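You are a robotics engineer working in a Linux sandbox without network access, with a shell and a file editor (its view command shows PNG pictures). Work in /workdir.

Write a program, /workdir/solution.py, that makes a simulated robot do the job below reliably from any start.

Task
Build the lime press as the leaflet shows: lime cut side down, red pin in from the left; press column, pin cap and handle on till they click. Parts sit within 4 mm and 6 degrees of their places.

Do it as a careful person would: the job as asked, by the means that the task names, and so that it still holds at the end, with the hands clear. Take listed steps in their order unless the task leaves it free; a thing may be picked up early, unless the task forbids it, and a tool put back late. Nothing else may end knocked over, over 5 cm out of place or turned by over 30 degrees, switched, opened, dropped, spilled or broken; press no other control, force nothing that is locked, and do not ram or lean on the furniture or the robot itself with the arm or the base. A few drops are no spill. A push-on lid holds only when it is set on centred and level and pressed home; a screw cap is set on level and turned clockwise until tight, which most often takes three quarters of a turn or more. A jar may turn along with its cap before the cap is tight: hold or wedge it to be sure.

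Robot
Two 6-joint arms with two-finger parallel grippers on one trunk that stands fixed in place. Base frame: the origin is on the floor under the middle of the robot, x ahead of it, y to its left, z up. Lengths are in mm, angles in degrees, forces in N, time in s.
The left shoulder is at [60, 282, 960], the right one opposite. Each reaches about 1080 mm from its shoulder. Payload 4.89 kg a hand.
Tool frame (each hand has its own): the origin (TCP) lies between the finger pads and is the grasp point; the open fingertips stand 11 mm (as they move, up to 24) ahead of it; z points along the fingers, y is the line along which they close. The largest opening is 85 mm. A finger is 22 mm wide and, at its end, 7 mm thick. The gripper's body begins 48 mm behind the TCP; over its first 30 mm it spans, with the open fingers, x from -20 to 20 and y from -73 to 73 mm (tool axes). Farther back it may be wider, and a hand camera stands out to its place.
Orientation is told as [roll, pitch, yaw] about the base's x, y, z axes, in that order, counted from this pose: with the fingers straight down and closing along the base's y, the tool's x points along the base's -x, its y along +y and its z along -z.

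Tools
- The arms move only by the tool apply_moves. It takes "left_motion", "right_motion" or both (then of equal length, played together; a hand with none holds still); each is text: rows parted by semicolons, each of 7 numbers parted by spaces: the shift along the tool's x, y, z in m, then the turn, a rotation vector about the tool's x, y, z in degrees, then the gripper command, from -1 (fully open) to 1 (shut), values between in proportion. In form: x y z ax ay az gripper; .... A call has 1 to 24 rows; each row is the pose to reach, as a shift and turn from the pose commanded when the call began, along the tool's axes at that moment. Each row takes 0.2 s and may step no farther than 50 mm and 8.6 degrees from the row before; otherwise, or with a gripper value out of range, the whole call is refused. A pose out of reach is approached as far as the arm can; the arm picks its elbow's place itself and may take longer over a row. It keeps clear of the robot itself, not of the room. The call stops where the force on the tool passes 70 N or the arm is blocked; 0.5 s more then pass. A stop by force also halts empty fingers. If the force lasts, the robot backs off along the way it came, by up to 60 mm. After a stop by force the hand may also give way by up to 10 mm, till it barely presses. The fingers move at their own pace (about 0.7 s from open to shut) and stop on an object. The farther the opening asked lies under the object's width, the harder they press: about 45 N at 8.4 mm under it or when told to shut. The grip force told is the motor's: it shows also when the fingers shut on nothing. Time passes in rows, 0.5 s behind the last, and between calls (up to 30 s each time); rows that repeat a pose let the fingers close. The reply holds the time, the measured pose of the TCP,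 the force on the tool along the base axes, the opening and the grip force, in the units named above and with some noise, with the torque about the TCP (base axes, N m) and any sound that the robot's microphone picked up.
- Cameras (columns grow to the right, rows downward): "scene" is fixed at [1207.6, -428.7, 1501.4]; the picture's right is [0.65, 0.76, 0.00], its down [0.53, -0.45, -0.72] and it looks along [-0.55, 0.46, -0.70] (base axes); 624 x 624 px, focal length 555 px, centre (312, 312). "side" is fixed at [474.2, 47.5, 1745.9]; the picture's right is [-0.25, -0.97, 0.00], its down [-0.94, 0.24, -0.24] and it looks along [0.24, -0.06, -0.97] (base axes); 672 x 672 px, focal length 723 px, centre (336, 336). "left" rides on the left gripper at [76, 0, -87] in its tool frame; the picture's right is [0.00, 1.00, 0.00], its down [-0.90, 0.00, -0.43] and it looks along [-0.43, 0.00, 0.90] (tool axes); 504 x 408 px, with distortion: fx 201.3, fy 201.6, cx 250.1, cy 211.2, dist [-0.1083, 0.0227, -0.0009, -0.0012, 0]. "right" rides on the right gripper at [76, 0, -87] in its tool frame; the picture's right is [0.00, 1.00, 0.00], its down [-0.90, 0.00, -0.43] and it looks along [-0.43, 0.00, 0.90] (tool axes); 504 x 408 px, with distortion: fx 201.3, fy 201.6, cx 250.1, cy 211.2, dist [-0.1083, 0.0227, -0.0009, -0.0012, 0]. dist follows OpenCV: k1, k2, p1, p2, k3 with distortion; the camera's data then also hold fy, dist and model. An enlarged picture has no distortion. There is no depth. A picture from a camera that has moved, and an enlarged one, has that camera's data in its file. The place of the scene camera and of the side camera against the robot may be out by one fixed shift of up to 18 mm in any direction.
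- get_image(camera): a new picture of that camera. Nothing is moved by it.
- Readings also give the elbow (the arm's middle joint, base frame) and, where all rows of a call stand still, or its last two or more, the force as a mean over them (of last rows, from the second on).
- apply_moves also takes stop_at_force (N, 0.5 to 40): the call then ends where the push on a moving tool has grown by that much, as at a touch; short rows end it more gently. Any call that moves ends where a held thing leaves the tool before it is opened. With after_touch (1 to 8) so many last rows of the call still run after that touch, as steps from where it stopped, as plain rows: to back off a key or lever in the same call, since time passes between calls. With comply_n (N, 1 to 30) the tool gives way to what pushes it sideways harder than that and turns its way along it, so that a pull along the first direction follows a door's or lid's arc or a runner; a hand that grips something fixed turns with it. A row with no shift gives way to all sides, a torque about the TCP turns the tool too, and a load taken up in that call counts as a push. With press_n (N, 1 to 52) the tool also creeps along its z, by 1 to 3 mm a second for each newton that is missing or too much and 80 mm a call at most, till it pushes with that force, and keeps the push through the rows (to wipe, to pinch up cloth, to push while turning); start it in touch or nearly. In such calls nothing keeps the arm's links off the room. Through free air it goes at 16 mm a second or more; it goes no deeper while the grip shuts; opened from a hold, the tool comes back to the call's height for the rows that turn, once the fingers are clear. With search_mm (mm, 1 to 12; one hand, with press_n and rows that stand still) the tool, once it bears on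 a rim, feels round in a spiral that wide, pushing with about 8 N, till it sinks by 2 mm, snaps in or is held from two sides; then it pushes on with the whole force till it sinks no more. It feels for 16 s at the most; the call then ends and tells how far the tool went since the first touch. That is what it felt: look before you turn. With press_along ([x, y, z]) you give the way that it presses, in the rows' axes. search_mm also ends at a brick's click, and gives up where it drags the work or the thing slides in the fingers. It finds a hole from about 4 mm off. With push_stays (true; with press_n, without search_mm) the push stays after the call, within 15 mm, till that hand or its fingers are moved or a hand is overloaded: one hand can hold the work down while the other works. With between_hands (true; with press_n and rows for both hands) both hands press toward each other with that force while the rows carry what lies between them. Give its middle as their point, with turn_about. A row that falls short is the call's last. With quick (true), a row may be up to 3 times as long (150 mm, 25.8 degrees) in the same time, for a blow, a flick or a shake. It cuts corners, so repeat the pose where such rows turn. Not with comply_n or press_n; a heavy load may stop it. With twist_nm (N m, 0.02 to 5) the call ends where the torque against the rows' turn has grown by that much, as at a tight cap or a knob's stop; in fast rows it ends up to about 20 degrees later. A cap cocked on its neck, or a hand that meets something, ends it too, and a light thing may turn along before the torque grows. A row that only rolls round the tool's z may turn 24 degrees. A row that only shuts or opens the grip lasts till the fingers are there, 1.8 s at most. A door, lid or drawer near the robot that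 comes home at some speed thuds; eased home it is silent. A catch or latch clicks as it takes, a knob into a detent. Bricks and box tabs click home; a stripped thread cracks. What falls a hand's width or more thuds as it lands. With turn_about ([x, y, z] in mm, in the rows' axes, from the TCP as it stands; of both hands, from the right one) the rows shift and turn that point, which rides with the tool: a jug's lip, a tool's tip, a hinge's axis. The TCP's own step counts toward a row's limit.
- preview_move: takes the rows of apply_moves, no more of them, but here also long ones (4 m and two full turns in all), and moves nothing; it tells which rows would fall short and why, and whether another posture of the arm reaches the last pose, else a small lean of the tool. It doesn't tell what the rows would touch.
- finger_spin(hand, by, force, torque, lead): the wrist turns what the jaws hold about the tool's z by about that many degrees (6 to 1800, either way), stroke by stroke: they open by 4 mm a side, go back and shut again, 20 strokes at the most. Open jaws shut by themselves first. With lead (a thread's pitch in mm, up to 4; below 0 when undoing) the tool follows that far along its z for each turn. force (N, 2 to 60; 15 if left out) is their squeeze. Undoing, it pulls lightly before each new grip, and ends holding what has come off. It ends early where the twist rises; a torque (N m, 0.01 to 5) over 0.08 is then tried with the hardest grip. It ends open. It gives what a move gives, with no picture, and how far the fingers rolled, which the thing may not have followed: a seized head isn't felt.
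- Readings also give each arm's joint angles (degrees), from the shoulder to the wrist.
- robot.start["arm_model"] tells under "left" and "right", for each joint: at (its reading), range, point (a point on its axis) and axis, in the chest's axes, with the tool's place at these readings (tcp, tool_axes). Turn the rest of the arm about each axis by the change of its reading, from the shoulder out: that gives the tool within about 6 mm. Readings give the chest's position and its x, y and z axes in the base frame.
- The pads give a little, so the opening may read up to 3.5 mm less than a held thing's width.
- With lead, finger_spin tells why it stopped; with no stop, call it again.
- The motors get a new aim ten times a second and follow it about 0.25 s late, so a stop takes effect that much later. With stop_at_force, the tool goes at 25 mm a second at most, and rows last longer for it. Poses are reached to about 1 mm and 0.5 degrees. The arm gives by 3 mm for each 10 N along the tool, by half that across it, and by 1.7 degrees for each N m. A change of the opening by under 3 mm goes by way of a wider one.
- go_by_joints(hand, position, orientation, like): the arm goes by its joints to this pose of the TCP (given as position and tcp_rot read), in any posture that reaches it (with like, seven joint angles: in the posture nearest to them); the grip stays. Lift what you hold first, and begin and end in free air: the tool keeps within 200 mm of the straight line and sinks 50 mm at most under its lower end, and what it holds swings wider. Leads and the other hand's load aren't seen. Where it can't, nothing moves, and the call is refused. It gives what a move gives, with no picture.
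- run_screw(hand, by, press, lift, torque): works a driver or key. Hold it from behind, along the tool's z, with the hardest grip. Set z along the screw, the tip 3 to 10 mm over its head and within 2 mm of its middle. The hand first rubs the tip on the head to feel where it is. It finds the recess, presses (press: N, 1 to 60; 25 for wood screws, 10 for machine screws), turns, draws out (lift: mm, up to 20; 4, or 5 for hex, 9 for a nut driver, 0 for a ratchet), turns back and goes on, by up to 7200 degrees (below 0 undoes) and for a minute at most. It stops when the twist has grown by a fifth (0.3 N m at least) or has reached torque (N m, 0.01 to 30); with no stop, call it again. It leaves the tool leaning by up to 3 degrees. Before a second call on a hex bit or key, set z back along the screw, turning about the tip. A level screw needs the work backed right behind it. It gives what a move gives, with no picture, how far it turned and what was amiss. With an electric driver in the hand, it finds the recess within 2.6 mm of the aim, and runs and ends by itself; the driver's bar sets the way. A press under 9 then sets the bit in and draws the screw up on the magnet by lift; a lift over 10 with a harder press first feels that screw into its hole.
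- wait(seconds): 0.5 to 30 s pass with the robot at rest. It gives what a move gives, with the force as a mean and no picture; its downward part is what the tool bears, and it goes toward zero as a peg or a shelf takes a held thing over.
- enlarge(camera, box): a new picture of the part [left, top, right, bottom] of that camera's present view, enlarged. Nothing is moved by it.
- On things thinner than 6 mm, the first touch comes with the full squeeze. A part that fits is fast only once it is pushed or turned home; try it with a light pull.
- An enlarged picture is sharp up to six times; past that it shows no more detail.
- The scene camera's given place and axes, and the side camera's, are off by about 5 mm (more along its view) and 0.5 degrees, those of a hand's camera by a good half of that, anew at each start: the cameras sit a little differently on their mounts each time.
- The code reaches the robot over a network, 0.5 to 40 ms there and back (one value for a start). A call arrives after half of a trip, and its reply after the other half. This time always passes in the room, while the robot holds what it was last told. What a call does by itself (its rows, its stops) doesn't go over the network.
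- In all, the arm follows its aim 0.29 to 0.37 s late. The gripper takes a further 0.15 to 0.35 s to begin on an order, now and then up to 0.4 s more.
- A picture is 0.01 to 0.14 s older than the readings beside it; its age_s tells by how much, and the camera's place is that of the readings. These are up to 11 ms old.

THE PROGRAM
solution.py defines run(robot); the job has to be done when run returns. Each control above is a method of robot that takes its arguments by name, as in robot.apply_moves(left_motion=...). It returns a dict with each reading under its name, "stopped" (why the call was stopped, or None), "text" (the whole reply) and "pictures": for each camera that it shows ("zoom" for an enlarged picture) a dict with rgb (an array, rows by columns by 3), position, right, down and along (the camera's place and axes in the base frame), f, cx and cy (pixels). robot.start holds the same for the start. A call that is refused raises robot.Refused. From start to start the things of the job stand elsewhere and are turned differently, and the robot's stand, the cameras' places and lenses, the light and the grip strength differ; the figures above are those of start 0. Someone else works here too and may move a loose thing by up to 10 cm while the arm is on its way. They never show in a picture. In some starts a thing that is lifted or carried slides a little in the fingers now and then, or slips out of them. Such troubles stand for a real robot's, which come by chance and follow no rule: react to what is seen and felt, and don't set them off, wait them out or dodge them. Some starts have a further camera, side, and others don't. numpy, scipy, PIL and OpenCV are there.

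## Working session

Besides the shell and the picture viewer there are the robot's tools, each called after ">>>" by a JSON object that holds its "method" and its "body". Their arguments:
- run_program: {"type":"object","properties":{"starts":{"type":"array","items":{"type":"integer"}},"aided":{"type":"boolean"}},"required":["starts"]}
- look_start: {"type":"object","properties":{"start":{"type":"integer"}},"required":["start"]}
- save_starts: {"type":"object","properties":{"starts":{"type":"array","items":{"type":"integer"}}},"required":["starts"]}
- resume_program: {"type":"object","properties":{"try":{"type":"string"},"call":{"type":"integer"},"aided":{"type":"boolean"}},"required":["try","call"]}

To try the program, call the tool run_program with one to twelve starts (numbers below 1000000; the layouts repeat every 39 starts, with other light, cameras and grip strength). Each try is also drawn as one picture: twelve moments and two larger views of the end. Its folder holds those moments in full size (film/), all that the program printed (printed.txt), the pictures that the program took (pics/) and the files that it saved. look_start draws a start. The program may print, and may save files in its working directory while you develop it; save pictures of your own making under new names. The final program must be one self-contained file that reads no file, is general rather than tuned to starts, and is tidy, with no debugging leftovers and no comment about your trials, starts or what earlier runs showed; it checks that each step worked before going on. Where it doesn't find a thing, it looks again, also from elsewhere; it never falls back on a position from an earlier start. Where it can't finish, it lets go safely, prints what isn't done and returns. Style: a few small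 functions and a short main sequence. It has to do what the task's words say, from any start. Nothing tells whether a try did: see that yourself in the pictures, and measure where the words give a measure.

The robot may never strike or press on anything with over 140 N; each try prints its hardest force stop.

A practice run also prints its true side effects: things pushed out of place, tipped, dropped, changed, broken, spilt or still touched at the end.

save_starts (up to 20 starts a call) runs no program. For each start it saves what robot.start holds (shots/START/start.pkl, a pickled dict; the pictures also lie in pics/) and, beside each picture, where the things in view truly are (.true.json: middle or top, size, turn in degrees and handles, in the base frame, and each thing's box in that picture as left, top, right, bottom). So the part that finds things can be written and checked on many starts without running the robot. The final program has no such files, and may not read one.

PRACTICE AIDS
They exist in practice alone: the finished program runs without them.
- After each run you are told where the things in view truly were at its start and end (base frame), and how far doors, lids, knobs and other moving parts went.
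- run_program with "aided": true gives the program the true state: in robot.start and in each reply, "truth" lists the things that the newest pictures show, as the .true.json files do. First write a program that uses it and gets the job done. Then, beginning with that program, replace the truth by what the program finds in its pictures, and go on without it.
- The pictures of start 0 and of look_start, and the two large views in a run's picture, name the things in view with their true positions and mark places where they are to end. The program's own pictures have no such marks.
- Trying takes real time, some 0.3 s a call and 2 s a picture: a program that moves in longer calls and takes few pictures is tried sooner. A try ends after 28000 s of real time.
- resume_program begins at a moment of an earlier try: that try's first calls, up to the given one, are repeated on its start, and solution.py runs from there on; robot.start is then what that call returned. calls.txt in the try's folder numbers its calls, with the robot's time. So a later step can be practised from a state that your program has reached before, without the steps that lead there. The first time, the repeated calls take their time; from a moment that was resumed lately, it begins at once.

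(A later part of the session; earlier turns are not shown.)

```bash
cd /workdir && cat src/j_steps.py
```

```text
# ---------------------------------------------------------------- the steps

ATTEMPTS = 6


def grab(cell, hand, name, grasp):
    """Come down on the part and shut the fingers on it."""
    goal = cell.places[name] @ grasp.pose
    hand.asked_gap = grasp.opening
    cell.travel(hand, hand.within_reach(hover(cell, name, withdrawn(goal, 40), 5)))
    confirm(cell, hand, name)
    hand.move(withdrawn(goal, 40), step=20)
    hand.feel(goal, 8)
    SAY(hand, "at", difference(goal, hand.pose))
    if (hand.pose - goal)[2, 3] > 3:
        raise Trouble(f"the fingers met something on their way to the {name}")
    hand.set_gap(SOFT_GAPS.get(name, max(0, grasp.width - 9)))
    SAY(hand, "shut")
    if not hand.grips(name, grasp.width):
        raise Trouble(f"the fingers missed the {name}")
    hold = inv(hand.pose) @ cell.places.pop(name)
    hand.load, hand.hold, hand.width = name, shift(0, inv(grasp.pose)[1, 3] - hold[1, 3], 0) @ hold, grasp.width
    gauge(cell, hand)


def short_of_seat(cell, hand):
    return (seat(cell, hand.load) - hand.pose @ hand.hold)[:3, 3] @ way_in(cell, hand.load)


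def draw_out(cell, hand):
    """Draw the load back out of its joint."""
    back = JOINTS[hand.load].stroke + 8 - short_of_seat(cell, hand)
    hand.move(shift(-back * way_in(cell, hand.load)) @ hand.aim, step=8)


def at_seat(cell, hand, name, grasp, back):
    """The tool's pose that holds the part so far back from its seat."""
    cost, pose = best_seat(cell, hand, name, grasp)
    if cost == np.inf:
        raise Trouble(f"the {name} cannot be brought to its place as it is held")
    return shift(-back * way_in(cell, name)) @ pose @ grasp.pose


def look_at_seat(cell, hand, name, grasp):
    """Look at the part's seat with the hand turned as it will be there."""
    outlook = raised(at_seat(cell, hand, name, grasp, JOINTS[name].stroke), 20)
    behind_fingers = max(0, -(inv(outlook) @ seat(cell, name))[0, 3])
    refresh(cell, hand, JOINTS[name].parent, outlook @ shift(-behind_fingers, 0, 0))


@contextlib.contextmanager
def trying(cell, pose):
    """Remembers that pose of the tool if trouble comes of it, so that the next plan goes another way."""
    try:
        yield
    except Trouble:
        cell.failed.append(pose)
        raise


def approach(cell, name, planner):
    """The plan for taking the part, after a close look at it and at its seat by the hand that is to take it."""
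    looked = None
    for _ in range(ATTEMPTS):
        if name not in cell.places:
            find_again(cell, name)
        hand, grasp, cell.places[name], stopover = plan = planner(cell, name) or plan_relay(cell, name)
        if looked == (hand, stopover is None):
            return plan
        cell.park(cell.other(hand))
        hand.asked_gap = 85
        if stopover is None:
            look_at_seat(cell, hand, name, grasp)
        with trying(cell, plan.part @ grasp.pose):
            if locate(cell, hand, name, hover(cell, name, plan.part @ grasp.pose)):
                looked = hand, stopover is None
    raise Trouble(f"the {name} could not be made out from close by")


def pick_up(cell, name, planner):
    """Take the part up, or out of its joint; tells the plan."""
    hand, grasp, part, _ = plan = approach(cell, name, planner)
    with trying(cell, part @ grasp.pose):
        grab(cell, hand, name, grasp)
    if JOINTS[name].parent in cell.built and distance(part, seat(cell, name)) < JOINTS[name].stroke:
        draw_out(cell, hand)
    else:
        cell.sources[name] = hand.pose @ hand.hold
        hand.move(raised(hand.aim, 25), step=10)
    return plan


def let_go(cell, hand):
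    """Open the fingers and rise clear."""
    if hand.load:
        cell.places[hand.load], hand.load = hand.pose @ hand.hold, None
    hand.set_gap(min(85, hand.gap + 11))
    hand.move(hand.within_reach(withdrawn(hand.aim, 25)), cell.vantage(hand, withdrawn(hand.aim, 40)), step=15)


def set_down(cell, hand, goal):
    """Leave the load where that pose of the tool has it; it may tip over, so it has to be found again."""
    name = hand.load
    cell.travel(hand, cell.vantage(hand, raised(goal, 30)))
    hand.feel(raised(goal, -3), 4)
    SAY(hand, "down", difference(goal, hand.pose))
    let_go(cell, hand)
    cell.lose(name)


def inspect(cell, hand, name):
    """Check by sight, from round the hand's pose, that the part sits in its place."""
    views = cell.two_views(hand, name, hand.aim)
    pose = fit(SHAPES[name], seat(cell, name), views, leeway(name, 3, 3))
    if name in cell.last_seen:  # it may have turned over
        pose = right_way_round(name, pose, views)
    if not accept(cell, name, pose, views):
        raise Trouble(f"the {name} is not seen in its place")
    if not is_seated(cell, name):
        cell.lose(name)
        raise Trouble(f"the {name} does not sit right")


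def recheck(cell):
    """A falling part may have struck the one that went in last, which counts as built only if it still sits."""
    name = cell.built[-1]
    if name in JOINTS and name not in CLICKING:
        hand = cell.hands["right"]
        cell.park(cell.other(hand))
        cell.travel(hand, cell.vantage(hand, shift(seat(cell, name)[:3, 3]) @ upright(0, 20) @ shift(0, 0, -100)))
        cell.built.pop()
        inspect(cell, hand, name)
        cell.built.append(name)


def fetch(cell, name):
    """The hand that has taken the part up for its seat, after stopovers if need be; None if the part sits there."""
    for _ in range(ATTEMPTS):
        if name not in cell.places:
            find_again(cell, name)
            recheck(cell)
        if name not in CLICKING and is_seated(cell, name):
            return None
        hand, _, _, stopover = pick_up(cell, name, plan_pick)
        if stopover is None:
            return hand
        set_down(cell, hand, stopover)
    raise Trouble(f"the {name} does not come to lie as it has to")


@contextlib.contextmanager
def touching(cell, name, place):
    """Gives a hand whose fingertips rest on the outer end of a part that is in; draws it off afterwards."""
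    (hand, pose), way = plan_push(cell, name, place), way_in(cell, name)
    hand.asked_gap = PUSHES[name].width
    cell.travel(hand, pose)
    hand.feel(shift(20 * way) @ pose, 3)
    SAY(hand, "touching", difference(pose, hand.pose))
    try:
        yield hand
    finally:
        hand.press(way, 1)
        hand.move(shift(-10 * way) @ hand.aim, step=8)


def line_up(cell, hand):
    """Take the load to its joint's mouth, unless it slides in by itself."""
    name, stroke = hand.load, JOINTS[hand.load].stroke
    cell.travel(hand, at_seat(cell, hand, name, hand.grasp, stroke + 10 + SAGS.get(name, 0)))
    regauge(cell, hand)
    if fouls_press(cell, at_seat(cell, hand, name, hand.grasp, JOINTS[name].fall + 2), hand.gap):
        put_back(cell, hand)
        raise Trouble(f"the {name} has slid too far into the hand")
    hand.settle(at_seat(cell, hand, name, hand.grasp, min(stroke, short_of_seat(cell, hand))), way_in(cell, name))


def is_home(cell, hand):
    if hand.load in CLICKING:
        return cell.link.clicked
    return -4 < short_of_seat(cell, hand) < 3.5 + JOINTS[hand.load].fall


def feel_round(cell, hand):
    """Under a light push, slide the load round its joint's mouth in a spiral till it sinks."""
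    way, start = way_in(cell, hand.load), short_of_seat(cell, hand)
    turns = 3.5 * np.sqrt(np.arange(40))
    spiral = 0.16 * turns[:, None] * np.c_[np.cos(turns), np.sin(turns)] @ np.linalg.svd([way])[2][1:]
    for step in np.diff(spiral, axis=0):
        if start - short_of_seat(cell, hand) < 1.5:
            hand.press(way, 3, aside=step)
            SAY(hand, "round", np.round(inv(seat(cell, hand.load)) @ hand.pose @ hand.hold, 1)[:3, 3])


def push_home(cell, hand, backer=None):
    """Push the load in, no harder than it takes; the backer pushes against it."""
    name, joint, way = hand.load, JOINTS[hand.load], way_in(cell, hand.load)
    short = functools.partial(short_of_seat, cell, hand)

    def press(force):
        if backer:
            backer.press(-way, max(2, force - 2), push_stays=True)
        hand.press(way, force, short())
        SAY(hand, f"press {force}", np.round(inv(seat(cell, name)) @ hand.pose @ hand.hold, 1)[:3, 3])

    hand.feel(shift((short() + 2) * way) @ hand.aim, 4, step=1.5)
    SAY(hand, "feel", np.round(inv(seat(cell, name)) @ hand.pose @ hand.hold, 1)[:3, 3])
    for force in sorted({min(force, joint.force) for force in (4, 8, 14, 20, 26)}):
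        while not is_home(cell, hand) and -4 < (before := short()) < (np.inf if force <= 8 else 5):
            press(force)
            if force == 4 and short() > max(before - 1, 3 + joint.fall, joint.stroke - 7):
                feel_round(cell, hand)
            elif before - short() < max(1, before / 6):
                break
            if before - short() < 1:
                break
    for force in (10, 2) if backer else (2,):
        press(force)
    if not is_home(cell, hand):
        draw_out(cell, hand)
        raise Trouble(f"the {name} did not go home")


def put_back(cell, hand):
    """Leave the load as it lay, but a little apart from whatever it nearly touched there."""
    source, standing = cell.sources[hand.load], standing_round(cell, hand.load)
    outline = apply(source, SHAPES[hand.load].cloud[::4])
    aside = max(lattice(X, Y, 12, 3), key=lambda s: min(standing.query((outline + s)[:, :2])[0].min(), 9) - norm(s) / 4)
    set_down(cell, hand, shift(aside) @ source @ inv(hand.hold))


def recover(cell, keep):
    """After trouble: a hand keeps its load if it may and still has it; else it ends open and clear."""
    for hand in cell.hands.values():
        name, hand.load = hand.load, None
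        hand.play([hand.aim] * 2)
        if name and hand.grips(name, hand.width):
            hand.load = name
            if not keep or cell.link.popped or best_seat(cell, hand, name, hand.grasp)[0] > 60:
                put_back(cell, hand)
        elif name or not (hand.gap > 20 and hand.asked_gap and not cell.blocked(hand, [hand.pose])):
            if name:
                cell.last_seen[name] = hand.pose @ hand.hold
            let_go(cell, hand)


def secure_column(cell):
    """If a catch was heard to let go, draw the column upright by its top and press it home again."""
    if cell.link.popped:
        home, top = seat(cell, "column"), (0, 0, 144)
        hand, pose = plan_push(cell, "column", home)
        cell.park(cell.other(hand))
        leaning = in_joint(cell, "column", cell.two_views(hand, "column", raised(pose, 20)))
        lean = (apply(leaning, top) - apply(home, top)) * (1, 1, 0)
        LOG("lean", lean)
        with touching(cell, "column", shift(lean) @ home) as hand:
            hand.press(-Z, 4)
            hand.move(shift(-lean) @ hand.aim, step=2)
            hand.press(-Z, JOINTS["column"].force)
            SAY(hand, "secured", cell.link.clicked)
        if norm(lean) > 3 and not cell.link.clicked:
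            raise Trouble("the column did not click home again")
        cell.link.popped = False


def put_in(cell, hand):
    name, cell.link.clicked = hand.load, False
    line_up(cell, hand)
    with touching(cell, "pin", seat(cell, "pin")) if name == "cap" else contextlib.nullcontext() as backer:
        push_home(cell, hand, backer)
        if name in CLICKING:
            cell.built.append(name)
            cell.places[name], hand.load = seat(cell, name), None
    let_go(cell, hand)
    if name not in CLICKING:
        inspect(cell, hand, name)
        cell.built.append(name)


def add_part(cell):
    """Put in the next part in the leaflet's order."""
    secure_column(cell)
    if hand := next((hand for hand in cell.hands.values() if hand.load), None):
        cell.park(cell.other(hand))
        look_at_seat(cell, hand, hand.load, hand.grasp)
        put_in(cell, hand)
    elif cell.built == ["base"] and not workable(cell.places["base"]):
        face_front(cell)
    elif name := next(iter(cell.missing), None):
        if hand := fetch(cell, name):
            put_in(cell, hand)
        else:
            cell.built.append(name)


def clear_lane(cell):
    """Set aside the loose parts that stand in the base's way."""
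    ground = lane(cell)
    for name in JOINTS:
        if KDTree(ground[:, :2]).query(apply(cell.places[name], SHAPES[name].cloud)[:, :2])[0].min() < 6:
            hand, _, _, stopover = pick_up(cell, name, functools.partial(plan_relay, avoid=ground))
            set_down(cell, hand, stopover)
            find_again(cell, name)


def drag(hand, poses, degrees):
    """Take the base along these poses of the tool, for as long as the fingers stay down in it."""
    for leg in np.array_split(poses, len(poses) // 5 + 1 if degrees else len(poses)):
        if (hand.pose - poses[0])[2, 3] > 5 or hand.force[2] > 30:
            break
        if degrees:
            hand.move(*leg)
        else:
            hand.press(-Z, 18, aside=(leg[0] - hand.aim)[:3, 3] * (1, 1, 0))
        SAY(hand, "sliding", (hand.pose - leg[-1])[:3, 3], (hand.pose - hand.aim)[:3, 3])
    if not degrees:
        hand.press(-Z, 1)
        SAY(hand, "eased", (hand.pose - hand.aim)[:3, 3])


def slide_base(cell):
    """Draw or turn the base over the table, if that is of use; tells whether it was."""
    _, hand, grasp, path, degrees = plan_slide(cell)
    if not hand or distance(path[0], path[-1]) < 15 and not degrees:
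        return False
    cell.park(cell.other(hand))
    refresh(cell, hand, "base", raised(path[0] @ grasp.pose, 70))
    poses = slide_poses(base_path(cell.places["base"], path[-1][:2, 3], degrees), grasp, degrees)
    hand.asked_gap = grasp.width
    cell.travel(hand, raised(poses[0], 35))
    hand.settle(raised(poses[0], 14), Z)
    confirm(cell, hand, "base")
    hand.feel(raised(hand.aim, -14), 4)
    SAY(hand, "in base", difference(poses[0], hand.pose))
    drag(hand, poses, degrees)
    cell.places["base"] = hand.pose @ inv(grasp.pose)
    hand.move(raised(hand.aim, 40), step=10)
    SAY(hand, "risen", (hand.pose - hand.aim)[:3, 3])
    if not locate(cell, hand, "base", raised(hand.aim, 40)):
        search_for(cell, "base")
    return True


def face_front(cell):
    """Where the base stands back to front or far off, slide it so that the hands get at all its joints."""
    if "base" not in cell.places:
        search_for(cell, "base")
    for name in JOINTS.keys() - cell.places.keys():
        find_again(cell, name)
    if not workable(cell.places["base"]) and plan_slide(cell).cost > 15:  # something is in its way
        clear_lane(cell)
    for _ in range(3):
        if workable(cell.places["base"], 845) or not slide_base(cell):
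            break
    if not workable(cell.places["base"]):
        raise Trouble("the hands do not get at the base as it stands")


def persist(cell, step):
    """Do the step, and again after trouble."""
    for attempt in range(ATTEMPTS):
        try:
            if attempt:
                recover(cell, keep=step is add_part and attempt % 3)
            return step(cell)
        except Trouble as trouble:
            print(f"Trouble: {trouble}.")
    raise Trouble("too many attempts")


def stand_down(cell):
    """Set down what the hands hold and take them clear."""
    for hand in cell.hands.values():
        with contextlib.suppress(Trouble):
            if hand.load:
                put_back(cell, hand)
        with contextlib.suppress(Trouble):
            let_go(cell, hand)
            cell.park(hand)


def run(robot):
    cell = Cell(robot)
    try:
        persist(cell, find_everything)
        persist(cell, face_front)
        while cell.missing:
            persist(cell, add_part)
        persist(cell, secure_column)
        print("The press is built.")
    except (Trouble, Lost, robot.Refused) as trouble:
        print(f"Stopped: {trouble}. Not done:", ", ".join(cell.missing) or "the column's catch")
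    stand_down(cell)
```

```bash
cd /workdir && cp -r src old/src10 && ls runs | tail -30 && cat x_drop.py && cat mock.py && cat t9.py && cat ed.py
```

```text
044_start33
044_start4
044_start5
044_start8
045_start27
045_start3
046_start390
046_start391
046_start392
046_start393
046_start396
046_start397
046_start399
046_start400
046_start403
046_start405
046_start406
046_start417
047_start397
047_start441
047_start443
047_start446
047_start447
047_start449
047_start453
047_start463
047_start464
047_start465
047_start466
047_start467

DEV['drops']={}
_play=Hand.play
def _dropping_play(self,poses,**o):
    d=DEV['drops']
    if self.load in d and not o:
        t0=DEV.setdefault(('t0',self.load),DEV['clock'])
        left=int((t0+d[self.load]-DEV['clock'])/0.2)
        if left<len(poses):
            name=self.load; left=max(left,0); d.pop(name); gap=self.asked_gap
            if left and (s:=_play(self,poses[:left])): return s
            self.load=None; self.asked_gap=min(85,self.gap+9); _play(self,(poses[left:]+poses[-1:]*3)[:3]); _play(self,[self.aim]*3); self.asked_gap=gap; _play(self,[self.aim]*2)
            self.load=name; self.link.robot.wait(seconds=2)
            t={t['name']:t for t in self.link.robot.get_image(camera='scene').get('truth',[])}.get(NAMES[name])
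            print('INJ',name,'t%.0f'%DEV['clock'],self.pose[:3,3].round(),'->',t and (t['centre'],t['yaw'],t['tilt']))
            raise Trouble('injected')
    return _play(self,poses,**o)
Hand.play=_dropping_play
_real=_run
def _run(robot):
    rng=np.random.default_rng(int(abs(np.sum(robot.start['pictures']['scene']['rgb'],dtype=np.int64))%100000))
    DEV['drops']={n:rng.uniform(1.5,7) for n in rng.choice(list(JOINTS),NDROPS,replace=False)}
    _real(robot)
NDROPS=2
"""kinematic mock of fetch()/line_up for fallen parts: mock.py SEED0 SEED1 names..."""
from t9 import *
import dev,traceback
from scipy.spatial import ConvexHull
def fib(n):
    i=np.arange(n)+.5; z=1-2*i/n; a=i*2.399963; return np.c_[np.sqrt(1-z*z)*np.cos(a),np.sqrt(1-z*z)*np.sin(a),z]
_H={}
def tumble(n,p,rng):
    if n not in _H:
        t=SHAPES[n].triangles; ar=norm(np.cross(t[:,1]-t[:,0],t[:,2]-t[:,0]),axis=1); com=(t.mean(1)*ar[:,None]).sum(0)/ar.sum()
        pts=SHAPES[n].points; _H[n]=(pts[ConvexHull(pts).vertices]-com,com)
    V,com=_H[n]; R=p[:3,:3].copy(); R=Rotation.from_rotvec(rng.normal(0,0.03,3)).as_matrix()@R
    ring=[Rotation.from_rotvec(np.radians(1.5)*np.array([np.cos(a),np.sin(a),0])).as_matrix() for a in np.linspace(0,2*np.pi,24,endpoint=False)]
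    h=lambda R:-(V@R[2]).min()
    for _ in range(200):
        c=min((Q@R for Q in ring),key=h)
        if h(c)>h(R)-2e-3: break
        R=c
    c=apply(p,com); return frame(R,np.r_[c[:2],745+h(R)]-R@com)
class Robot:
    def __init__(s,c): s.c=c; s.t=0; s.true={}; s.held=None; s.rng=None
    def apply_moves(s,**k):
        side='left' if 'left_motion' in k else 'right'; h=s.c.hands[side]; p=s.c.link.aims[side]; s.t+=0.5+0.2*len(k[side+'_motion'].split(';'))
        gap=h.asked_gap
        if s.want and s.want[0]==side and gap<s.want[1]: gap=s.want[1]
        return {side+'_position':p[:3,3],side+'_tcp_rot':Rotation.from_matrix((p@inv(DOWN))[:3,:3]).as_euler('xyz',degrees=True),side+'_finger_gap':gap,side+'_ft_force':[0,0,0],'stopped':None,'text':''}
    def enlarge(s,**k): return {'pictures':{'zoom':None},'stopped':None,'text':''}
Cell.view=lambda *a,**k:None
def locate_(cell,hand,name,pose): cell.two_views(hand,name,pose); return True
dev.locate=locate_; dev.refresh=locate_; dev.confirm=dev.gauge=dev.regauge=lambda *a:None
dev.inspect=lambda c,h,n: c.two_views(h,n,h.aim)
dev.SAY=dev.TRUTH=lambda *a:None
_grab=dev.grab
def grab_(cell,hand,name,grasp):
    cell.link.robot.want=(hand.side,grasp.width-(2 if name=='lime' else 0)); _grab(cell,hand,name,grasp)
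dev.grab=grab_
def study_(cell,name,pose):
    R=cell.link.robot; R.want=None; m=apply(pose,SHAPES[name].middle); views_round(cell,m,m[None]+np.eye(3),name)
    cell.places[name]=tumble(name,pose,R.rng) if R.started else pose; R.started=True; R.ups.append(cell.places[name][2,:3].round(1).tolist()); return True
dev.study=study_
def one(a):
    n,seed=a; rng=np.random.default_rng(seed*31+len(n)); lay=int(rng.choice([0,6,9,15,18,21,24,36,17,28,8,5,33])); c=cell_for(lay)
    R=c.link.robot=Robot(c); R.rng=rng; R.want=None; R.started=False; R.ups=[]
    for m in JOINTS:
        if m==n: break
        c.places[m]=seat(c,m); c.built.append(m)
    p=tumble(n,frame(Rotation.random(random_state=seed).as_matrix()),rng); home=c.places.pop(n)
    pts=np.vstack(clouds(c.places)); pts=KDTree(pts[pts[:,2]>748][:,:2])
    for _ in range(900):
        s=rng.uniform(0,1); xy=s*c.places['base'][:2,3]+(1-s)*home[:2,3]+rng.normal(0,50,2); q=shift(*(xy-apply(p,SHAPES[n].middle)[:2]),0)@p
        if pts.query(apply(q,SHAPES[n].cloud[::9])[:,:2])[0].min()>4 and xy[0]>c.between_trays()[0]-150: break
    c.last_seen[n]=q; out=[f'{n} s{seed} L{lay} {xy.round()}:']; t0=time.process_time()
    def log(*a):
        if a[0]=='relay' and 'v' in sys.argv and not (out[-1][0]=='[' and R.logged==len(R.ups)): out.append(f'[{a[2][0]} {a[3]} w{a[5]} {a[7]}>{a[8]}]'); R.logged=len(R.ups)
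    dev.LOG=log
    res='FAIL'
    for attempt in range(2):
        if len(R.ups)>4: break
        try:
            if attempt: R.want=None if not any(h.load for h in c.hands.values()) else R.want; recover(c,False)
            h=fetch(c,n); line_up(c,h); res='ok'; break
        except Trouble as e: out.append('!'+str(e)+'@'+'/'.join(f.name for f in traceback.extract_tb(e.__traceback__)[2:-1]))
    return f'{res} '+' '.join(out)+f' {len(R.ups)-1} relays {R.ups[:6]} cpu{time.process_time()-t0:.0f}'
if __name__=='__main__':
    from multiprocessing import Pool
    for o in Pool(2).imap(one,[(n,i) for n in JOINTS if n in sys.argv for i in range(int(sys.argv[1]),int(sys.argv[2]))]): print(o,flush=True)
from dev import *
import dev,tr,time,sys
dev.LOG=lambda *a:None
class R: start={k:v for s in SIDES for k,v in {s+'_position':[360,285*SIDES[s],1100],s+'_tcp_rot':[0,0,0],s+'_finger_gap':85}.items()}
def cell_for(s):
    T=tr.truth(s); P=from_truth(T)
    if 'left tray' not in P:
        P['left tray']=shift(P['bracket'][:3,3]*(1,1,0)+(862-857.5,-40,740))
    L=P['left tray']; 
    P['right tray']=shift(0,-390,0)@L
    P.setdefault('pin',L@shift(-60,-35,16)); P.setdefault('cap',L@shift(-88,-337,16)); P.setdefault('handle',L@shift(-25,-395,17)); P.setdefault('lever',L@shift(96,-335,23.5))
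    if 'funnel' in P:
        t=T[NAMES['funnel']]; P['funnel']=P['funnel']@shift(0,0,16)@turn(Z,{8: 330, 10: 90, 12: 0, 14: 180, 17: 330, 19: 0, 23: 90, 24: 15, 30: 0, 31: 0, 32: 15, 33: 0, 36: 15, 37: 0}.get(s,0))@turn(Y,t['tilt'])@shift(0,0,-16)
    c=Cell(R); c.places=P; c.table=740
    for h in c.hands.values():
        h.wall=L[1,3]-195-600
    return c
def test(s):
    c=cell_for(s); out='%2d '%s; t0=time.time()
    b=c.places['base']
    if abs(heading(b[:3,0]))>30 or b[0,3]>845:
        try: _,h,g,path,dg=plan_slide(c); out+=f" SLIDE {h.side[0]} {(path[-1]-b)[:2,3].round()} {dg:.0f}"; c.places['base']=path[-1]
        except Exception: out+=" NO SLIDE"
    for n in JOINTS:
        if n not in c.places: out+=f' {n}:?'
        else:
            try:
                h,g,_,_=plan_pick(c,n) or plan_relay(c,n); a=best_twin(c,h,n,c.places[n],g,45); b=best_seat(c,h,n,g)
                out+=f' {n[:3]} {h.side[0]}{angle((a[1]@g.pose)[:3,2],-Z):2.0f}/{angle((b[1]@g.pose)[:3,2],-Z):2.0f} {a[0]:3.0f}+{b[0]:<2.0f}'
            except Trouble as e: out+=f' {n.upper():>9s} FAILS  '
        c.places[n]=seat(c,n)
    return out+f' {time.time()-t0:.0f}s'
if __name__=='__main__':
    from multiprocessing import Pool
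    for o in Pool(2).imap(test,[int(a) for a in sys.argv[1:]] or range(39)): print(o)
def sub(f,a,b):
    f='/workdir/src/'+f if not f.startswith('/') else f
    s=open(f).read(); assert s.count(a)==1,(f,a,s.count(a)); open(f,'w').write(s.replace(a,b))
def swap(f,start,end,b):
    """replace from start marker up to (not including) end marker"""
    f='/workdir/src/'+f if not f.startswith('/') else f
    s=open(f).read(); assert s.count(start)==1,(f,start,s.count(start)); i=s.index(start); j=s.index(end,i+1) if end else len(s)
    open(f,'w').write(s[:i]+b+s[j:])
```

```bash
cd /workdir && for s in 446 449; do echo "=== $s"; grep -v "^.*truth\|round \[" runs/047_start$s/log.txt | tail -75 | cut -c1-190; done
```

```text
=== 446
 962   seen pin [ 0.9  2.4  0.2 -0.7  0.   0. ] [0.61 0.51]
 962 plan cap None
 962 relay cap right 3 w 22 lean 1 0 to [731.8 104.4 754. ] up [-0.  0. -1.]
 973   seen cap [ 0.1  0.1  1.1  0.8 -0.   0.1] [0.66 0.69]
 973 plan cap None
 973 relay cap right 3 w 22 lean 0 0 to [731.8 104.4 754. ] up [-0.  0. -1.]
 980   confirm cap [-0.1  0.1 -0.   0.  -0.   0. ] 0.72
 984    at r [-0.4  0.4 -0.5  0.2 -0.3  0. ] F [-0.4, 0.2, 0.3] gap 35.2   #527
 985    shut r F [-0.7, -0.2, -0.7] gap 21.6   #528
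 985   gauged cap [-0.5  0.5 -0.  -0.   0.  -0. ] 0.76
 995    down r [-0.9  0.6 -1.3  0.  -0.3  0.3] F [0.0, -0.6, 0.5] gap 21.6 stopped in row 9 (right hand): the force on the tool changed  #532
1046 find cap [(0.39, 0.43)]
1046 studied cap [730.5  97.5 755.4] up [-0.  0.  1.] 0.54
1100 find cap [(0.53, 0.53)]
1100 studied cap [730.5  97.3 755.9] up [-0.  0.  1.] 0.56
1114   seen pin [ 0.1 -0.  -0.4  0.  -0.   0. ] [0.50 0.59]
1114 plan cap ('right', 8.2, 32)
1121   seen column [ 0.2 -0.   0.3  0.   0.  -0.1] [0.46 0.48]
1126   seen cap [ 0.3  1.2 -1.  -0.6 -0.  -0.3] [0.70 0.70]
1126 plan cap None
1126 relay cap left 2 w 16 lean 0 0 to [731.8 104.4 754. ] up [1. 0. 0.]
1142   seen cap [ 0.6 -2.2  0.8 -0.2  0.  -0.4] [0.77 0.64]
1142 plan cap ('right', 8.3, 32)
1153   seen column [ 0.1  0.8 -0.5 -0.  -0.  -0.1] [0.42 0.46]
1158   seen cap [ 0.8  2.4 -0.6 -0.4  0.   0.1] [0.71 0.69]
1158 plan cap None
1158 relay cap left 2 w 16 lean 0 0 to [731.8 104.4 754. ] up [1. 0. 0.]
1173   seen cap [ 0.1 -2.5  0.7  0.   0.  -0.5] [0.77 0.64]
1173 plan cap ('right', 8.2, 32)
1184   seen column [ 0.  -0.8  0.4  0.   0.   0.1] [0.48 0.48]
1189   seen cap [ 0.7  2.1 -0.2 -0.3  0.   0.2] [0.55 0.66]
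1189 plan cap ('right', 9.6, 32)
1191   confirm cap [-0.   0.1  0.  -0.  -0.  -0. ] 0.73
1195    at r [-2.5 -1.1 -5.6  0.1  0.  -0.4] F [-0.4, 0.2, 1.4] gap 35.6 stopped in row 10 (right hand): the force on the tool change  #623
Trouble: the fingers met something on their way to the cap.
1200 plan cap ('right', 21.6, 32)
1205   seen column [-0.1  0.1 -0.2  0.   0.  -0.1] [0.48 0.49]
1211   seen cap [-0.1  0.5 -0.3 -0.2  0.   0.1] [0.64 0.65]
1211 plan cap None
1211 relay cap left 2 w 16 lean 0 0 to [731.8 104.4 754. ] up [1. 0. 0.]
1226   seen cap [ 0.5 -2.6  1.2  0.2  0.  -0.3] [0.80 0.71]
1226 plan cap ('right', 20.6, 32)
1236   seen column [ 0.   0.5 -0.3 -0.  -0.  -0.1] [0.46 0.47]
1242   seen cap [ 1.   2.1 -0.5 -0.3 -0.  -0.2] [0.70 0.67]
1242 plan cap None
1242 relay cap left 2 w 16 lean 0 0 to [731.8 104.4 754. ] up [1. 0. 0.]
1256   seen cap [ 0.1 -2.2  0.9 -0.   0.  -0.5] [0.75 0.62]
1256 plan cap ('right', 20.5, 32)
1267   seen column [-0.  -0.2  0.2  0.  -0.   0. ] [0.47 0.48]
1272   seen cap [ 0.9  2.1 -0.4 -0.4  0.   0.1] [0.72 0.70]
1272 plan cap None
1272 relay cap left 2 w 16 lean 0 0 to [731.8 104.4 754. ] up [1. 0. 0.]
1287   seen cap [-0.2 -2.1  1.   0.1 -0.  -0.4] [0.79 0.68]
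Trouble: the cap could not be made out from close by.
1289 plan cap ('right', 20.8, 32)
1300   seen column [ 0.1 -0.4  0.4  0.  -0.   0.1] [0.43 0.46]
1305   seen cap [ 1.   2.4 -0.1 -0.5  0.   0. ] [0.68 0.70]
1305 plan cap None
1305 relay cap left 2 w 16 lean 0 0 to [731.8 104.4 754. ] up [1. 0. 0.]
1320   seen cap [ 0.5 -2.4  1.2  0.1  0.  -0.4] [0.80 0.69]
1320 plan cap ('right', 20.5, 32)
1330   seen column [ 0.   0.4 -0.5 -0.   0.  -0. ] [0.46 0.47]
1336   seen cap [ 1.   2.1 -0.7 -0.3  0.  -0. ] [0.62 0.62]
1336 plan cap None
1336 relay cap left 2 w 16 lean 0 0 to [731.8 104.4 754. ] up [1. 0. 0.]
1350   seen cap [ 0.2 -2.1  1.2 -0.1  0.  -0.4] [0.75 0.63]
1350 plan cap ('right', 20.8, 32)
1361   seen column [-0.2 -0.5  0.4  0.  -0.   0. ] [0.44 0.47]
1367   seen cap [ 1.1  2.3 -0.6 -0.5  0.   0. ] [0.71 0.69]
1367 plan cap None
1367 relay cap left 2 w 16 lean 0 0 to [731.8 104.4 754. ] up [1. 0. 0.]
1381   seen cap [ 0.2 -2.3  1.   0.2 -0.  -0.4] [0.78 0.67]
Trouble: the cap could not be made out from close by.
Stopped: too many attempts. Not done: cap, handle
clock 1392 cpu 127
=== 449
INJ lever t410 [792. -69. 921.] -> ([761.0, -72.0, 874.0], -86.0, 95)
Trouble: injected.
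 462 find lever [(0.08, 0.11)]
 462 studied lever [763.6 -71.1 874.4] up [ 0.1 -0.   1. ] 0.42
 525 find lever []
 525 studied lever [761.4 -71.2 874.6] up [ 0.1 -0.   1. ] 0.46
 548   seen lime [ 0.7 -0.1 -1.3 -0.1  0.  -0. ] [0.37 0.20]
Trouble: the lime is not seen in its place.
 600 find lime []
 600 studied lime [746.3 -72.  858.9] up [ 0.2 -0.1  1. ] 0.51
 655 find lime []
 655 studied lime [746.8 -71.6 859.4] up [0.2 0.  1. ] 0.57
 671   seen strainer [ 0.2  0.9 -0.8  1.9 -0.3 -0. ] [0.59 0.55]
 671 plan lime None
 671 relay lime left 8 w 40 lean 11 0 to [787.6 294.7 738.5] up [0. 0. 1.]
 688   seen lime [-0.7 -1.8 -0.6 -0.2 -0.1  0. ] [0.65 0.13]
 729 find lime []
 729 studied lime [746.5 -71.6 859.2] up [ 0.2 -0.   1. ] 0.58
 784 find lime []
 784 studied lime [747.2 -70.8 858.1] up [ 0.2 -0.1  1. ] 0.57
 784 plan lime None
 784 relay lime left 8 w 40 lean 4 10 to [787.6 294.7 738.5] up [0. 0. 1.]
 809   seen lime [-0.7  0.3 -0.2  0.  -0.1 -0. ] [0.65 0.07]
 851 find lime []
 851 studied lime [746.9 -70.9 858. ] up [ 0.3 -0.   1. ] 0.53
 906 find lime []
 906 studied lime [747.2 -71.2 859.4] up [0.2 0.  1. ] 0.6
 906 plan lime None
 906 relay lime left 8 w 40 lean 11 0 to [787.6 294.7 738.5] up [0. 0. 1.]
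 931   seen lime [-2.5 -0.4  0.3  0.  -0.   0. ] [0.49 0.14]
 973 find lime []
 973 studied lime [747.  -71.5 859.5] up [ 0.2 -0.1  1. ] 0.54
1029 find lime []
1029 studied lime [747.2 -70.8 858.6] up [ 0.2 -0.1  1. ] 0.59
1029 plan lime None
1029 relay lime left 8 w 40 lean 3 10 to [787.6 294.7 738.5] up [0. 0. 1.]
1054   seen lime [-0.1 -0.  -0.3  0.1 -0.  -0. ] [0.67 0.03]
1096 find lime []
1096 studied lime [746.9 -71.2 858.6] up [ 0.2 -0.   1. ] 0.56
1151 find lime []
1151 studied lime [747.4 -70.5 858. ] up [ 0.2 -0.   1. ] 0.61
1151 plan lime None
1151 relay lime right 11 w 40 lean 3 10 to [ 757.6 -265.3  743.5] up [0. 0. 1.]
1177   seen lime [-0.8  0.  -0.  -0.1  0.2  0. ] [0.52 0.47]
1177 plan lime None
1177 relay lime left 9 w 40 lean 4 10 to [787.6 294.7 738.5] up [0. 0. 1.]
1197   seen lime [-2.4  1.1  1.  -0.   0.   0. ] [0.57 0.27]
Trouble: the lime could not be made out from close by.
1199 plan lime None
Trouble: no hand can take the lime as it lies.
1254 find lime []
1254 studied lime [746.3 -70.8 856.7] up [0.4 0.  0.9] 0.56
1310 find lime []
1310 studied lime [746.8 -70.8 857.1] up [0.3 0.  1. ] 0.59
1327   seen strainer [ 0.1 -0.1 -0.1 -0.5  0.1  0. ] [0.63 0.59]
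1327 plan lime None
1327 relay lime left 10 w 40 lean 3 20 to [787.6 294.7 738.5] up [0. 0. 1.]
1344   seen lime [-2.7  0.9  1.  -0.  -0.  -0. ] [0.46 0.16]
1344 plan lime None
1344 relay lime left 11 w 40 lean 3 20 to [787.6 294.7 738.5] up [0. 0. 1.]
1353   confirm lime [-8.5 -0.3  2.7  0.   0.  -0. ] 0.51
Trouble: the lime is no longer where it was.
1397 find lime []
1397 studied lime [746.7 -71.6 859.5] up [ 0.2 -0.1  1. ] 0.57
1452 find lime []
1452 studied lime [746.6 -71.4 861.2] up [ 0. -0.  1.] 0.55
1468   seen strainer [ 0.  -0.1  0.1  0.1  0.3 -0. ] [0.70 0.52]
1468 plan lime ('right', 1.3, 9)
1474   seen strainer [-0.3  0.1  0.2  0.  -0.   0. ] [0.73 0.70]
1479   seen lime [ 1.3  0.5  0.4 -0.6 -0.   0. ] [0.58 0.54]
1479 plan lime ('right', 1.3, 9)
1483   confirm lime [ 3.6 -9.3 -0.  -0.   0.  -0. ] 0.2
Trouble: the lime is no longer where it was.
Stopped: too many attempts. Not done: lime, lever, pin, cap, handle
clock 1495 cpu 241
```

```bash
cd /workdir && for s in 464 465; do echo "=== $s"; grep -v "^.*truth\|round \[" runs/047_start$s/log.txt | sed -n '/INJ lever/,$p' | head -42 | cut -c1-170; done; echo; grep -h "INJ" runs/04*/log.txt | cut -c1-120 | sort | head -70
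```

```text
=== 464
INJ lever t545 [ 760. -125.  947.] -> ([791.0, -130.0, 769.0], 100.0, 90)
Trouble: injected.
 597 find lever [(0.09, 0.17), (0.08, 0.15)]
 597 studied lever [ 791.1 -130.6  770.9] up [-0.  0. -1.] 0.45
 622   seen lime [-0.1 -0.  -0.6 -0.1 -0.1  0. ] [0.58 0.56]
 622 plan lever None
 622 relay lever right 138 w 10 lean 59 64 to [ 789.6 -263.6  752.6] up [-0.9  0.   0.5]
 638   seen lever [ 1.5  0.8 -0.2  1.5 -0.1  0.6] [0.53 0.42]
 638 plan lever None
 638 relay lever right 140 w 10 lean 60 64 to [ 789.6 -263.6  752.6] up [-0.9  0.   0.5]
 647   confirm lever [ 0.  -0.1  0.   0.   0.  -0. ] 0.42
 651    at r [-1.1  0.7 -0.6 -0.2 -0.1 -0.2] F [0.2, -0.4, -0.1] gap 23.2   #336
 653    shut r F [-0.5, -1.3, 0.5] gap 0.0   #337
Trouble: the fingers missed the lever.
 658 plan lever None
 658 relay lever right 141 w 10 lean 54 61 to [ 784.5 -259.1  753.3] up [-0.9  0.2  0.4]
 674   seen lever [-2.3 11.3 -0.2  0.2 -0.1  1.1] [0.19 0.17]
 721 find lever [(0.11, 0.21), (0.08, 0.19)]
 721 studied lever [ 792.2 -131.5  767.4] up [ 0.  0. -1.] 0.45
 782 find lever [(0.11, 0.24)]
 782 studied lever [ 792.5 -132.9  770.7] up [-0.  0. -1.] 0.42
 782 plan lever None
Trouble: no hand can take the lever as it lies.
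 851 find lever [(0.11, 0.22), (0.09, 0.2)]
 851 studied lever [ 792.2 -133.   770.7] up [-0.1  0.  -1. ] 0.47
 874   seen lime [-0.   0.1 -0.1 -0.1  0.   0. ] [0.62 0.58]
 874 plan lever None
 874 relay lever right 139 w 10 lean 60 61 to [ 788.8 -267.7  752.9] up [-0.9  0.1  0.5]
 889   seen lever [ 2.2  0.3  0.6  0.8 -0.4  0.1] [0.25 0.26]
 936 find lever [(0.11, 0.22), (0.08, 0.2)]
 936 studied lever [ 792.6 -133.2  770.3] up [-0.  0. -1.] 0.46
 936 plan lever None
 936 relay lever right 141 w 10 lean 59 61 to [ 788.8 -267.7  752.9] up [-0.9  0.1  0.5]
 967   seen lever [ 3.8  0.   0.5  1.6 -0.5  0.1] [0.24 0.27]
1014 find lever [(0.09, 0.21), (0.07, 0.2)]
1014 studied lever [ 792.4 -133.3  770.6] up [-0.  0. -1.] 0.47
1014 plan lever None
1014 relay lever right 140 w 10 lean 59 61 to [ 788.8 -267.7  752.9] up [-0.9  0.1  0.5]
1045   seen lever [ 3.6  0.3  0.5  1.8 -0.4 -0.1] [0.22 0.28]
1092 find lever [(0.11, 0.21), (0.07, 0.2)]
1092 studied lever [ 792.3 -133.2  770.4] up [-0.  0. -1.] 0.47
1092 plan lever None
=== 465
INJ lever t468 [829.  15. 942.] -> ([854.0, -14.0, 771.0], -130.0, 64)
Trouble: injected.
 521 find lever [(0.14, 0.2), (0.12, 0.18)]
 521 studied lever [745.   50.7 749.4] up [ 0.1  0.1 -1. ] 0.22
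 583 find lever []
 583 studied lever [802.4  35.9 884.1] up [-0.2  0.3  0.9] 0.19
 664 find lever [(0.12, 0.25), (0.09, 0.23)]
 664 studied lever [854.2 -15.2 771.2] up [-0.4 -0.   0.9] 0.48
 688   seen lime [ 0.2  0.  -0.9 -0.  -0.   0. ] [0.56 0.59]
 688 plan lever None
Trouble: no hand can take the lever as it lies.
 749 find lever [(0.11, 0.23), (0.08, 0.22)]
 749 studied lever [854.3 -15.4 771. ] up [-0.4 -0.   0.9] 0.47
 772   seen lime [-0.2  0.1  0.3  0.  -0.  -0. ] [0.58 0.56]
 772 plan lever None
Trouble: no hand can take the lever as it lies.
 830 find lever [(0.12, 0.23), (0.08, 0.23)]
 830 studied lever [854.4 -15.4 770.9] up [-0.4 -0.   0.9] 0.48
 852   seen lime [ 0.1  0.  -0.2 -0.  -0.   0. ] [0.61 0.56]
 852 plan lever None
Trouble: no hand can take the lever as it lies.
 912 find lever [(0.12, 0.23), (0.09, 0.22)]
 912 studied lever [854.2 -15.2 771. ] up [-0.4 -0.   0.9] 0.48
 935   seen lime [-0.1 -0.1  0.  -0.   0.1  0. ] [0.61 0.58]
 935 plan lever None
Trouble: no hand can take the lever as it lies.
 995 find lever [(0.11, 0.23), (0.08, 0.22)]
 995 studied lever [854.1 -15.3 771.1] up [-0.4 -0.   0.9] 0.49
1017   seen lime [-0.   0.1 -0.1  0.  -0.  -0. ] [0.62 0.58]
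1017 plan lever None
Trouble: no hand can take the lever as it lies.
Stopped: too many attempts. Not done: lever, pin, cap, handle
clock 1039 cpu 185

INJ beaker t192 [ 744. -165.  862.] -> ([671.0, -211.0, 770.0], 71.0, 90)
INJ bracket t223 [772.  57. 946.] -> ([742.0, 97.0, 767.0], -107.0, 17)
INJ bracket t480 [771.   7. 950.] -> ([730.0, 37.0, 773.0], -86.0, 5)
INJ cap t898 [ 840. -111.  897.] -> ([866.0, -229.0, 756.0], 1.0, 90)
INJ column t110 [772. 205. 939.] -> ([794.0, 159.0, 775.0], -2.0, 98)
INJ column t111 [711.  16. 895.] -> ([712.0, 16.0, 819.0], -95.0, 0)
INJ column t111 [788. -89. 907.] -> ([763.0, -150.0, 779.0], 102.0, 85)
INJ column t114 [851. -78. 894.] -> ([857.0, -78.0, 818.0], -90.0, 0)
INJ column t114 [864.  21. 921.] -> ([878.0, 75.0, 812.0], -103.0, 0)
INJ funnel t284 [709.  38. 897.] -> ([732.0, 92.0, 762.0], 136.0, 4)
INJ funnel t289 [776.  38. 871.] -> ([783.0, 35.0, 827.0], -114.0, 1)
INJ funnel t303 [526. -10. 818.] -> ([522.0, -39.0, 757.0], 84.0, 32)
INJ funnel t636 [762.  31. 938.] -> ([778.0, 44.0, 763.0], -99.0, 5)
INJ handle t688 [630.  22. 893.] -> ([641.0, 19.0, 765.0], -100.0, 118)
INJ lever t410 [792. -69. 921.] -> ([761.0, -72.0, 874.0], -86.0, 95)
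INJ lever t468 [829.  15. 942.] -> ([854.0, -14.0, 771.0], -130.0, 64)
INJ lever t545 [ 760. -125.  947.] -> ([791.0, -130.0, 769.0], 100.0, 90)
INJ lever t551 [832.  -1. 924.] -> ([802.0, 0.0, 874.0], -93.0, 95)
INJ lever t558 [ 717. -138.  857.] -> ([702.0, -173.0, 759.0], -91.0, 90)
INJ lime t402 [790. -78. 889.] -> ([801.0, -119.0, 760.0], 160.0, 29)
INJ pin t647 [826. 108. 809.] -> ([771.0, 91.0, 753.0], 87.0, 100)
INJ strainer t320 [641. -71. 888.] -> ([634.0, -117.0, 757.0], -124.0, 22)
INJ strainer t439 [716. -49. 888.] -> ([727.0, -106.0, 767.0], 2.0, 43)
```

```bash
cd /workdir && grep -H "has slipped" runs/*/printed.txt | cut -c1-150; cat x_log.py
```

```text
runs/038_start21/printed.txt:add part: the beaker has slipped from the right hand
runs/038_start21/printed.txt:add part: the funnel has slipped from the left hand
runs/038_start21/printed.txt:add part: the handle has slipped from the left hand
runs/038_start6/printed.txt:add part: the strainer has slipped from the left hand
runs/038_start9/printed.txt:add part: the column has slipped from the right hand
runs/038_start9/printed.txt:add part: the beaker has slipped from the right hand
runs/041_start10/printed.txt:add part: the bracket has slipped from the left hand
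runs/041_start10/printed.txt:add part: the strainer has slipped from the right hand
runs/041_start10/printed.txt:add part: the strainer has slipped from the right hand
runs/041_start10/printed.txt:add part: the lever has slipped from the right hand
runs/041_start10/printed.txt:add part: the handle has slipped from the right hand
runs/041_start19/printed.txt:add part: the pin has slipped from the left hand
runs/041_start33/printed.txt:add part: the strainer has slipped from the right hand
runs/041_start33/printed.txt:add part: the lime has slipped from the right hand
runs/041_start33/printed.txt:add part: the lime has slipped from the right hand
runs/041_start8/printed.txt:add part: the handle has slipped from the right hand
runs/042_start28/printed.txt:add part: the bracket has slipped from the left hand
runs/042_start28/printed.txt:add part: the strainer has slipped from the right hand
runs/042_start28/printed.txt:add part: the lime has slipped from the right hand
runs/042_start28/printed.txt:add part: the lever has slipped from the right hand
runs/043_start187/printed.txt:Trouble: the funnel has slipped from the left hand.
runs/043_start188/printed.txt:Trouble: the lime has slipped from the right hand.
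runs/043_start188/printed.txt:Trouble: the lime has slipped from the right hand.
runs/046_start390/printed.txt:Trouble: the handle has slipped from the right hand.
runs/047_start447/printed.txt:Trouble: the funnel has slipped from the left hand.
runs/047_start453/printed.txt:Trouble: the beaker has slipped from the right hand.
runs/047_start453/printed.txt:Trouble: the pin has slipped from the left hand.
runs/047_start463/printed.txt:Trouble: the pin has slipped from the left hand.


# ---- development hooks
import pickle, time, traceback
np.set_printoptions(precision=1,suppress=True,linewidth=200)
NAMES={'base':'press base','column':'press column','beaker':'juice beaker','bracket':'ring bracket','funnel':'press funnel','strainer':'press strainer','lime':'key lime half','lever':'press lever','pin':'pivot pin','cap':'pin cap','handle':'lever handle','left tray':'left press parts tray','right tray':'right press parts tray','leaflet':'lime press leaflet'}
TMAX=1800
DEV={'truth':{},'clock':0,'views':[],'calls':0}
def LOG(*a): print('%4.0f'%DEV['clock'],*[('['+' '.join('%.2f'%v for v in x)+']') if isinstance(x,np.ndarray) and len(x)==2 else x for x in a])
def SAY(h,tag,*a):
    r=h.link.readings; k=h.side
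    LOG('  ',tag,k[0],*a,'F',r[k+'_ft_force'],'gap',r[k+'_finger_gap'],(r['stopped'] or '')[:60],[l[:120] for l in r['text'].split('\n') if not l.startswith(('left_','right_','left joints','right joints','chest','clock','stopped in'))] or '','#%d'%DEV['calls'])
def TRUTH(cell,name):
    t=DEV['truth'].get(NAMES[name])
    if t:
        p=cell.places[name]; pts=SHAPES[name].points; c=apply(p,(pts.min(0)+pts.max(0))/2); per=180 if name in('column','right tray','cap','handle') else 360
        a=(heading(p[:3,0] if name not in('pin','cap') else -np.cross(Z,p[:3,1]))-t['yaw']-(-90 if name in('pin','cap') else 90)+per/2)%per-per/2
        LOG('     vs truth',name,c-t['centre'],'' if LOOKS[name].headings==ROUND else round(a),'tilt',t['tilt'])
class Spy:
    def __init__(s,r): s.r=r; s.start=r.start; s.Refused=r.Refused
    def __getattr__(s,n):
        def call(**k):
            out=getattr(s.r,n)(**k); DEV['calls']+=1; DEV['clock']=out.get('clock',DEV['clock']); DEV['truth'].update({t['name']:t for t in out.get('truth',[])})
            if DEV['clock']>TMAX: raise RuntimeError('dev time cap')
            if n=='apply_moves':
                for l in out['text'].split('\n'):
                    if l.startswith('heard') and l!='heard: snap': LOG('   !',l,'#%d'%DEV['calls'])
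                if out['stopped'] and 'left the tool' in out['stopped']:
                    side='left' if '(left' in out['stopped'] else 'right'
                    LOG('   ! DROP at',out[side+'_position'],out[side+'_finger_gap'])
                    if DEV['truth']:
                        old=dict(DEV['truth']); s.r.wait(seconds=2); DEV['calls']+=2
                        for t in s.r.get_image(camera='scene').get('truth',[]):
                            DEV['truth'][t['name']]=t; o=old.get(t['name'])
                            if not o or norm(np.subtract(o['centre'],t['centre']))>1.5 or abs(o['tilt']-t['tilt'])>2: LOG('   ! now',t['name'],t['centre'],'yaw',t['yaw'],'tilt',t['tilt'],'was',o and o['centre'])
                if out['stopped'] and 'as much as was asked' not in out['stopped']: LOG('   !',out['stopped'][:200],'#%d'%DEV['calls'])
            return out
        return call
_view=Cell.view
def _logged_view(self,hand,picture,name=None):
    DEV['views'].append(dict(side=hand.side,name=name,pic={**picture,'rgb':cv2.imencode('.jpg',picture['rgb'][...,::-1],[1,97])[1]},things=self.things(),load=hand.load,woods=dict(self.woods),mounts={k:v.copy() for k,v in self.mounts.items()},hands={k:(h.pose,h.gap) for k,h in self.hands.items()},clock=DEV['clock'],call=DEV['calls'],truth=dict(DEV['truth'])))
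    return _view(self,hand,picture,name)
Cell.view=_logged_view
_run=run
def run(robot):
    import sys,io
    out=sys.stdout; f=open('log.txt','w')
    class Tee:
        def write(s,t):
            f.write(t); f.flush()
            if sys._getframe(1).f_code.co_name!='LOG': out.write(t)
        def flush(s): pass
    sys.stdout=Tee()
    try: _run(Spy(robot))
    except Exception: print(traceback.format_exc()[-1200:])
    finally:
        print('clock %.0f cpu %.0f'%(DEV['clock'],time.process_time())); sys.stdout=out; pickle.dump(DEV['views'],open('views.pkl','wb'))
```

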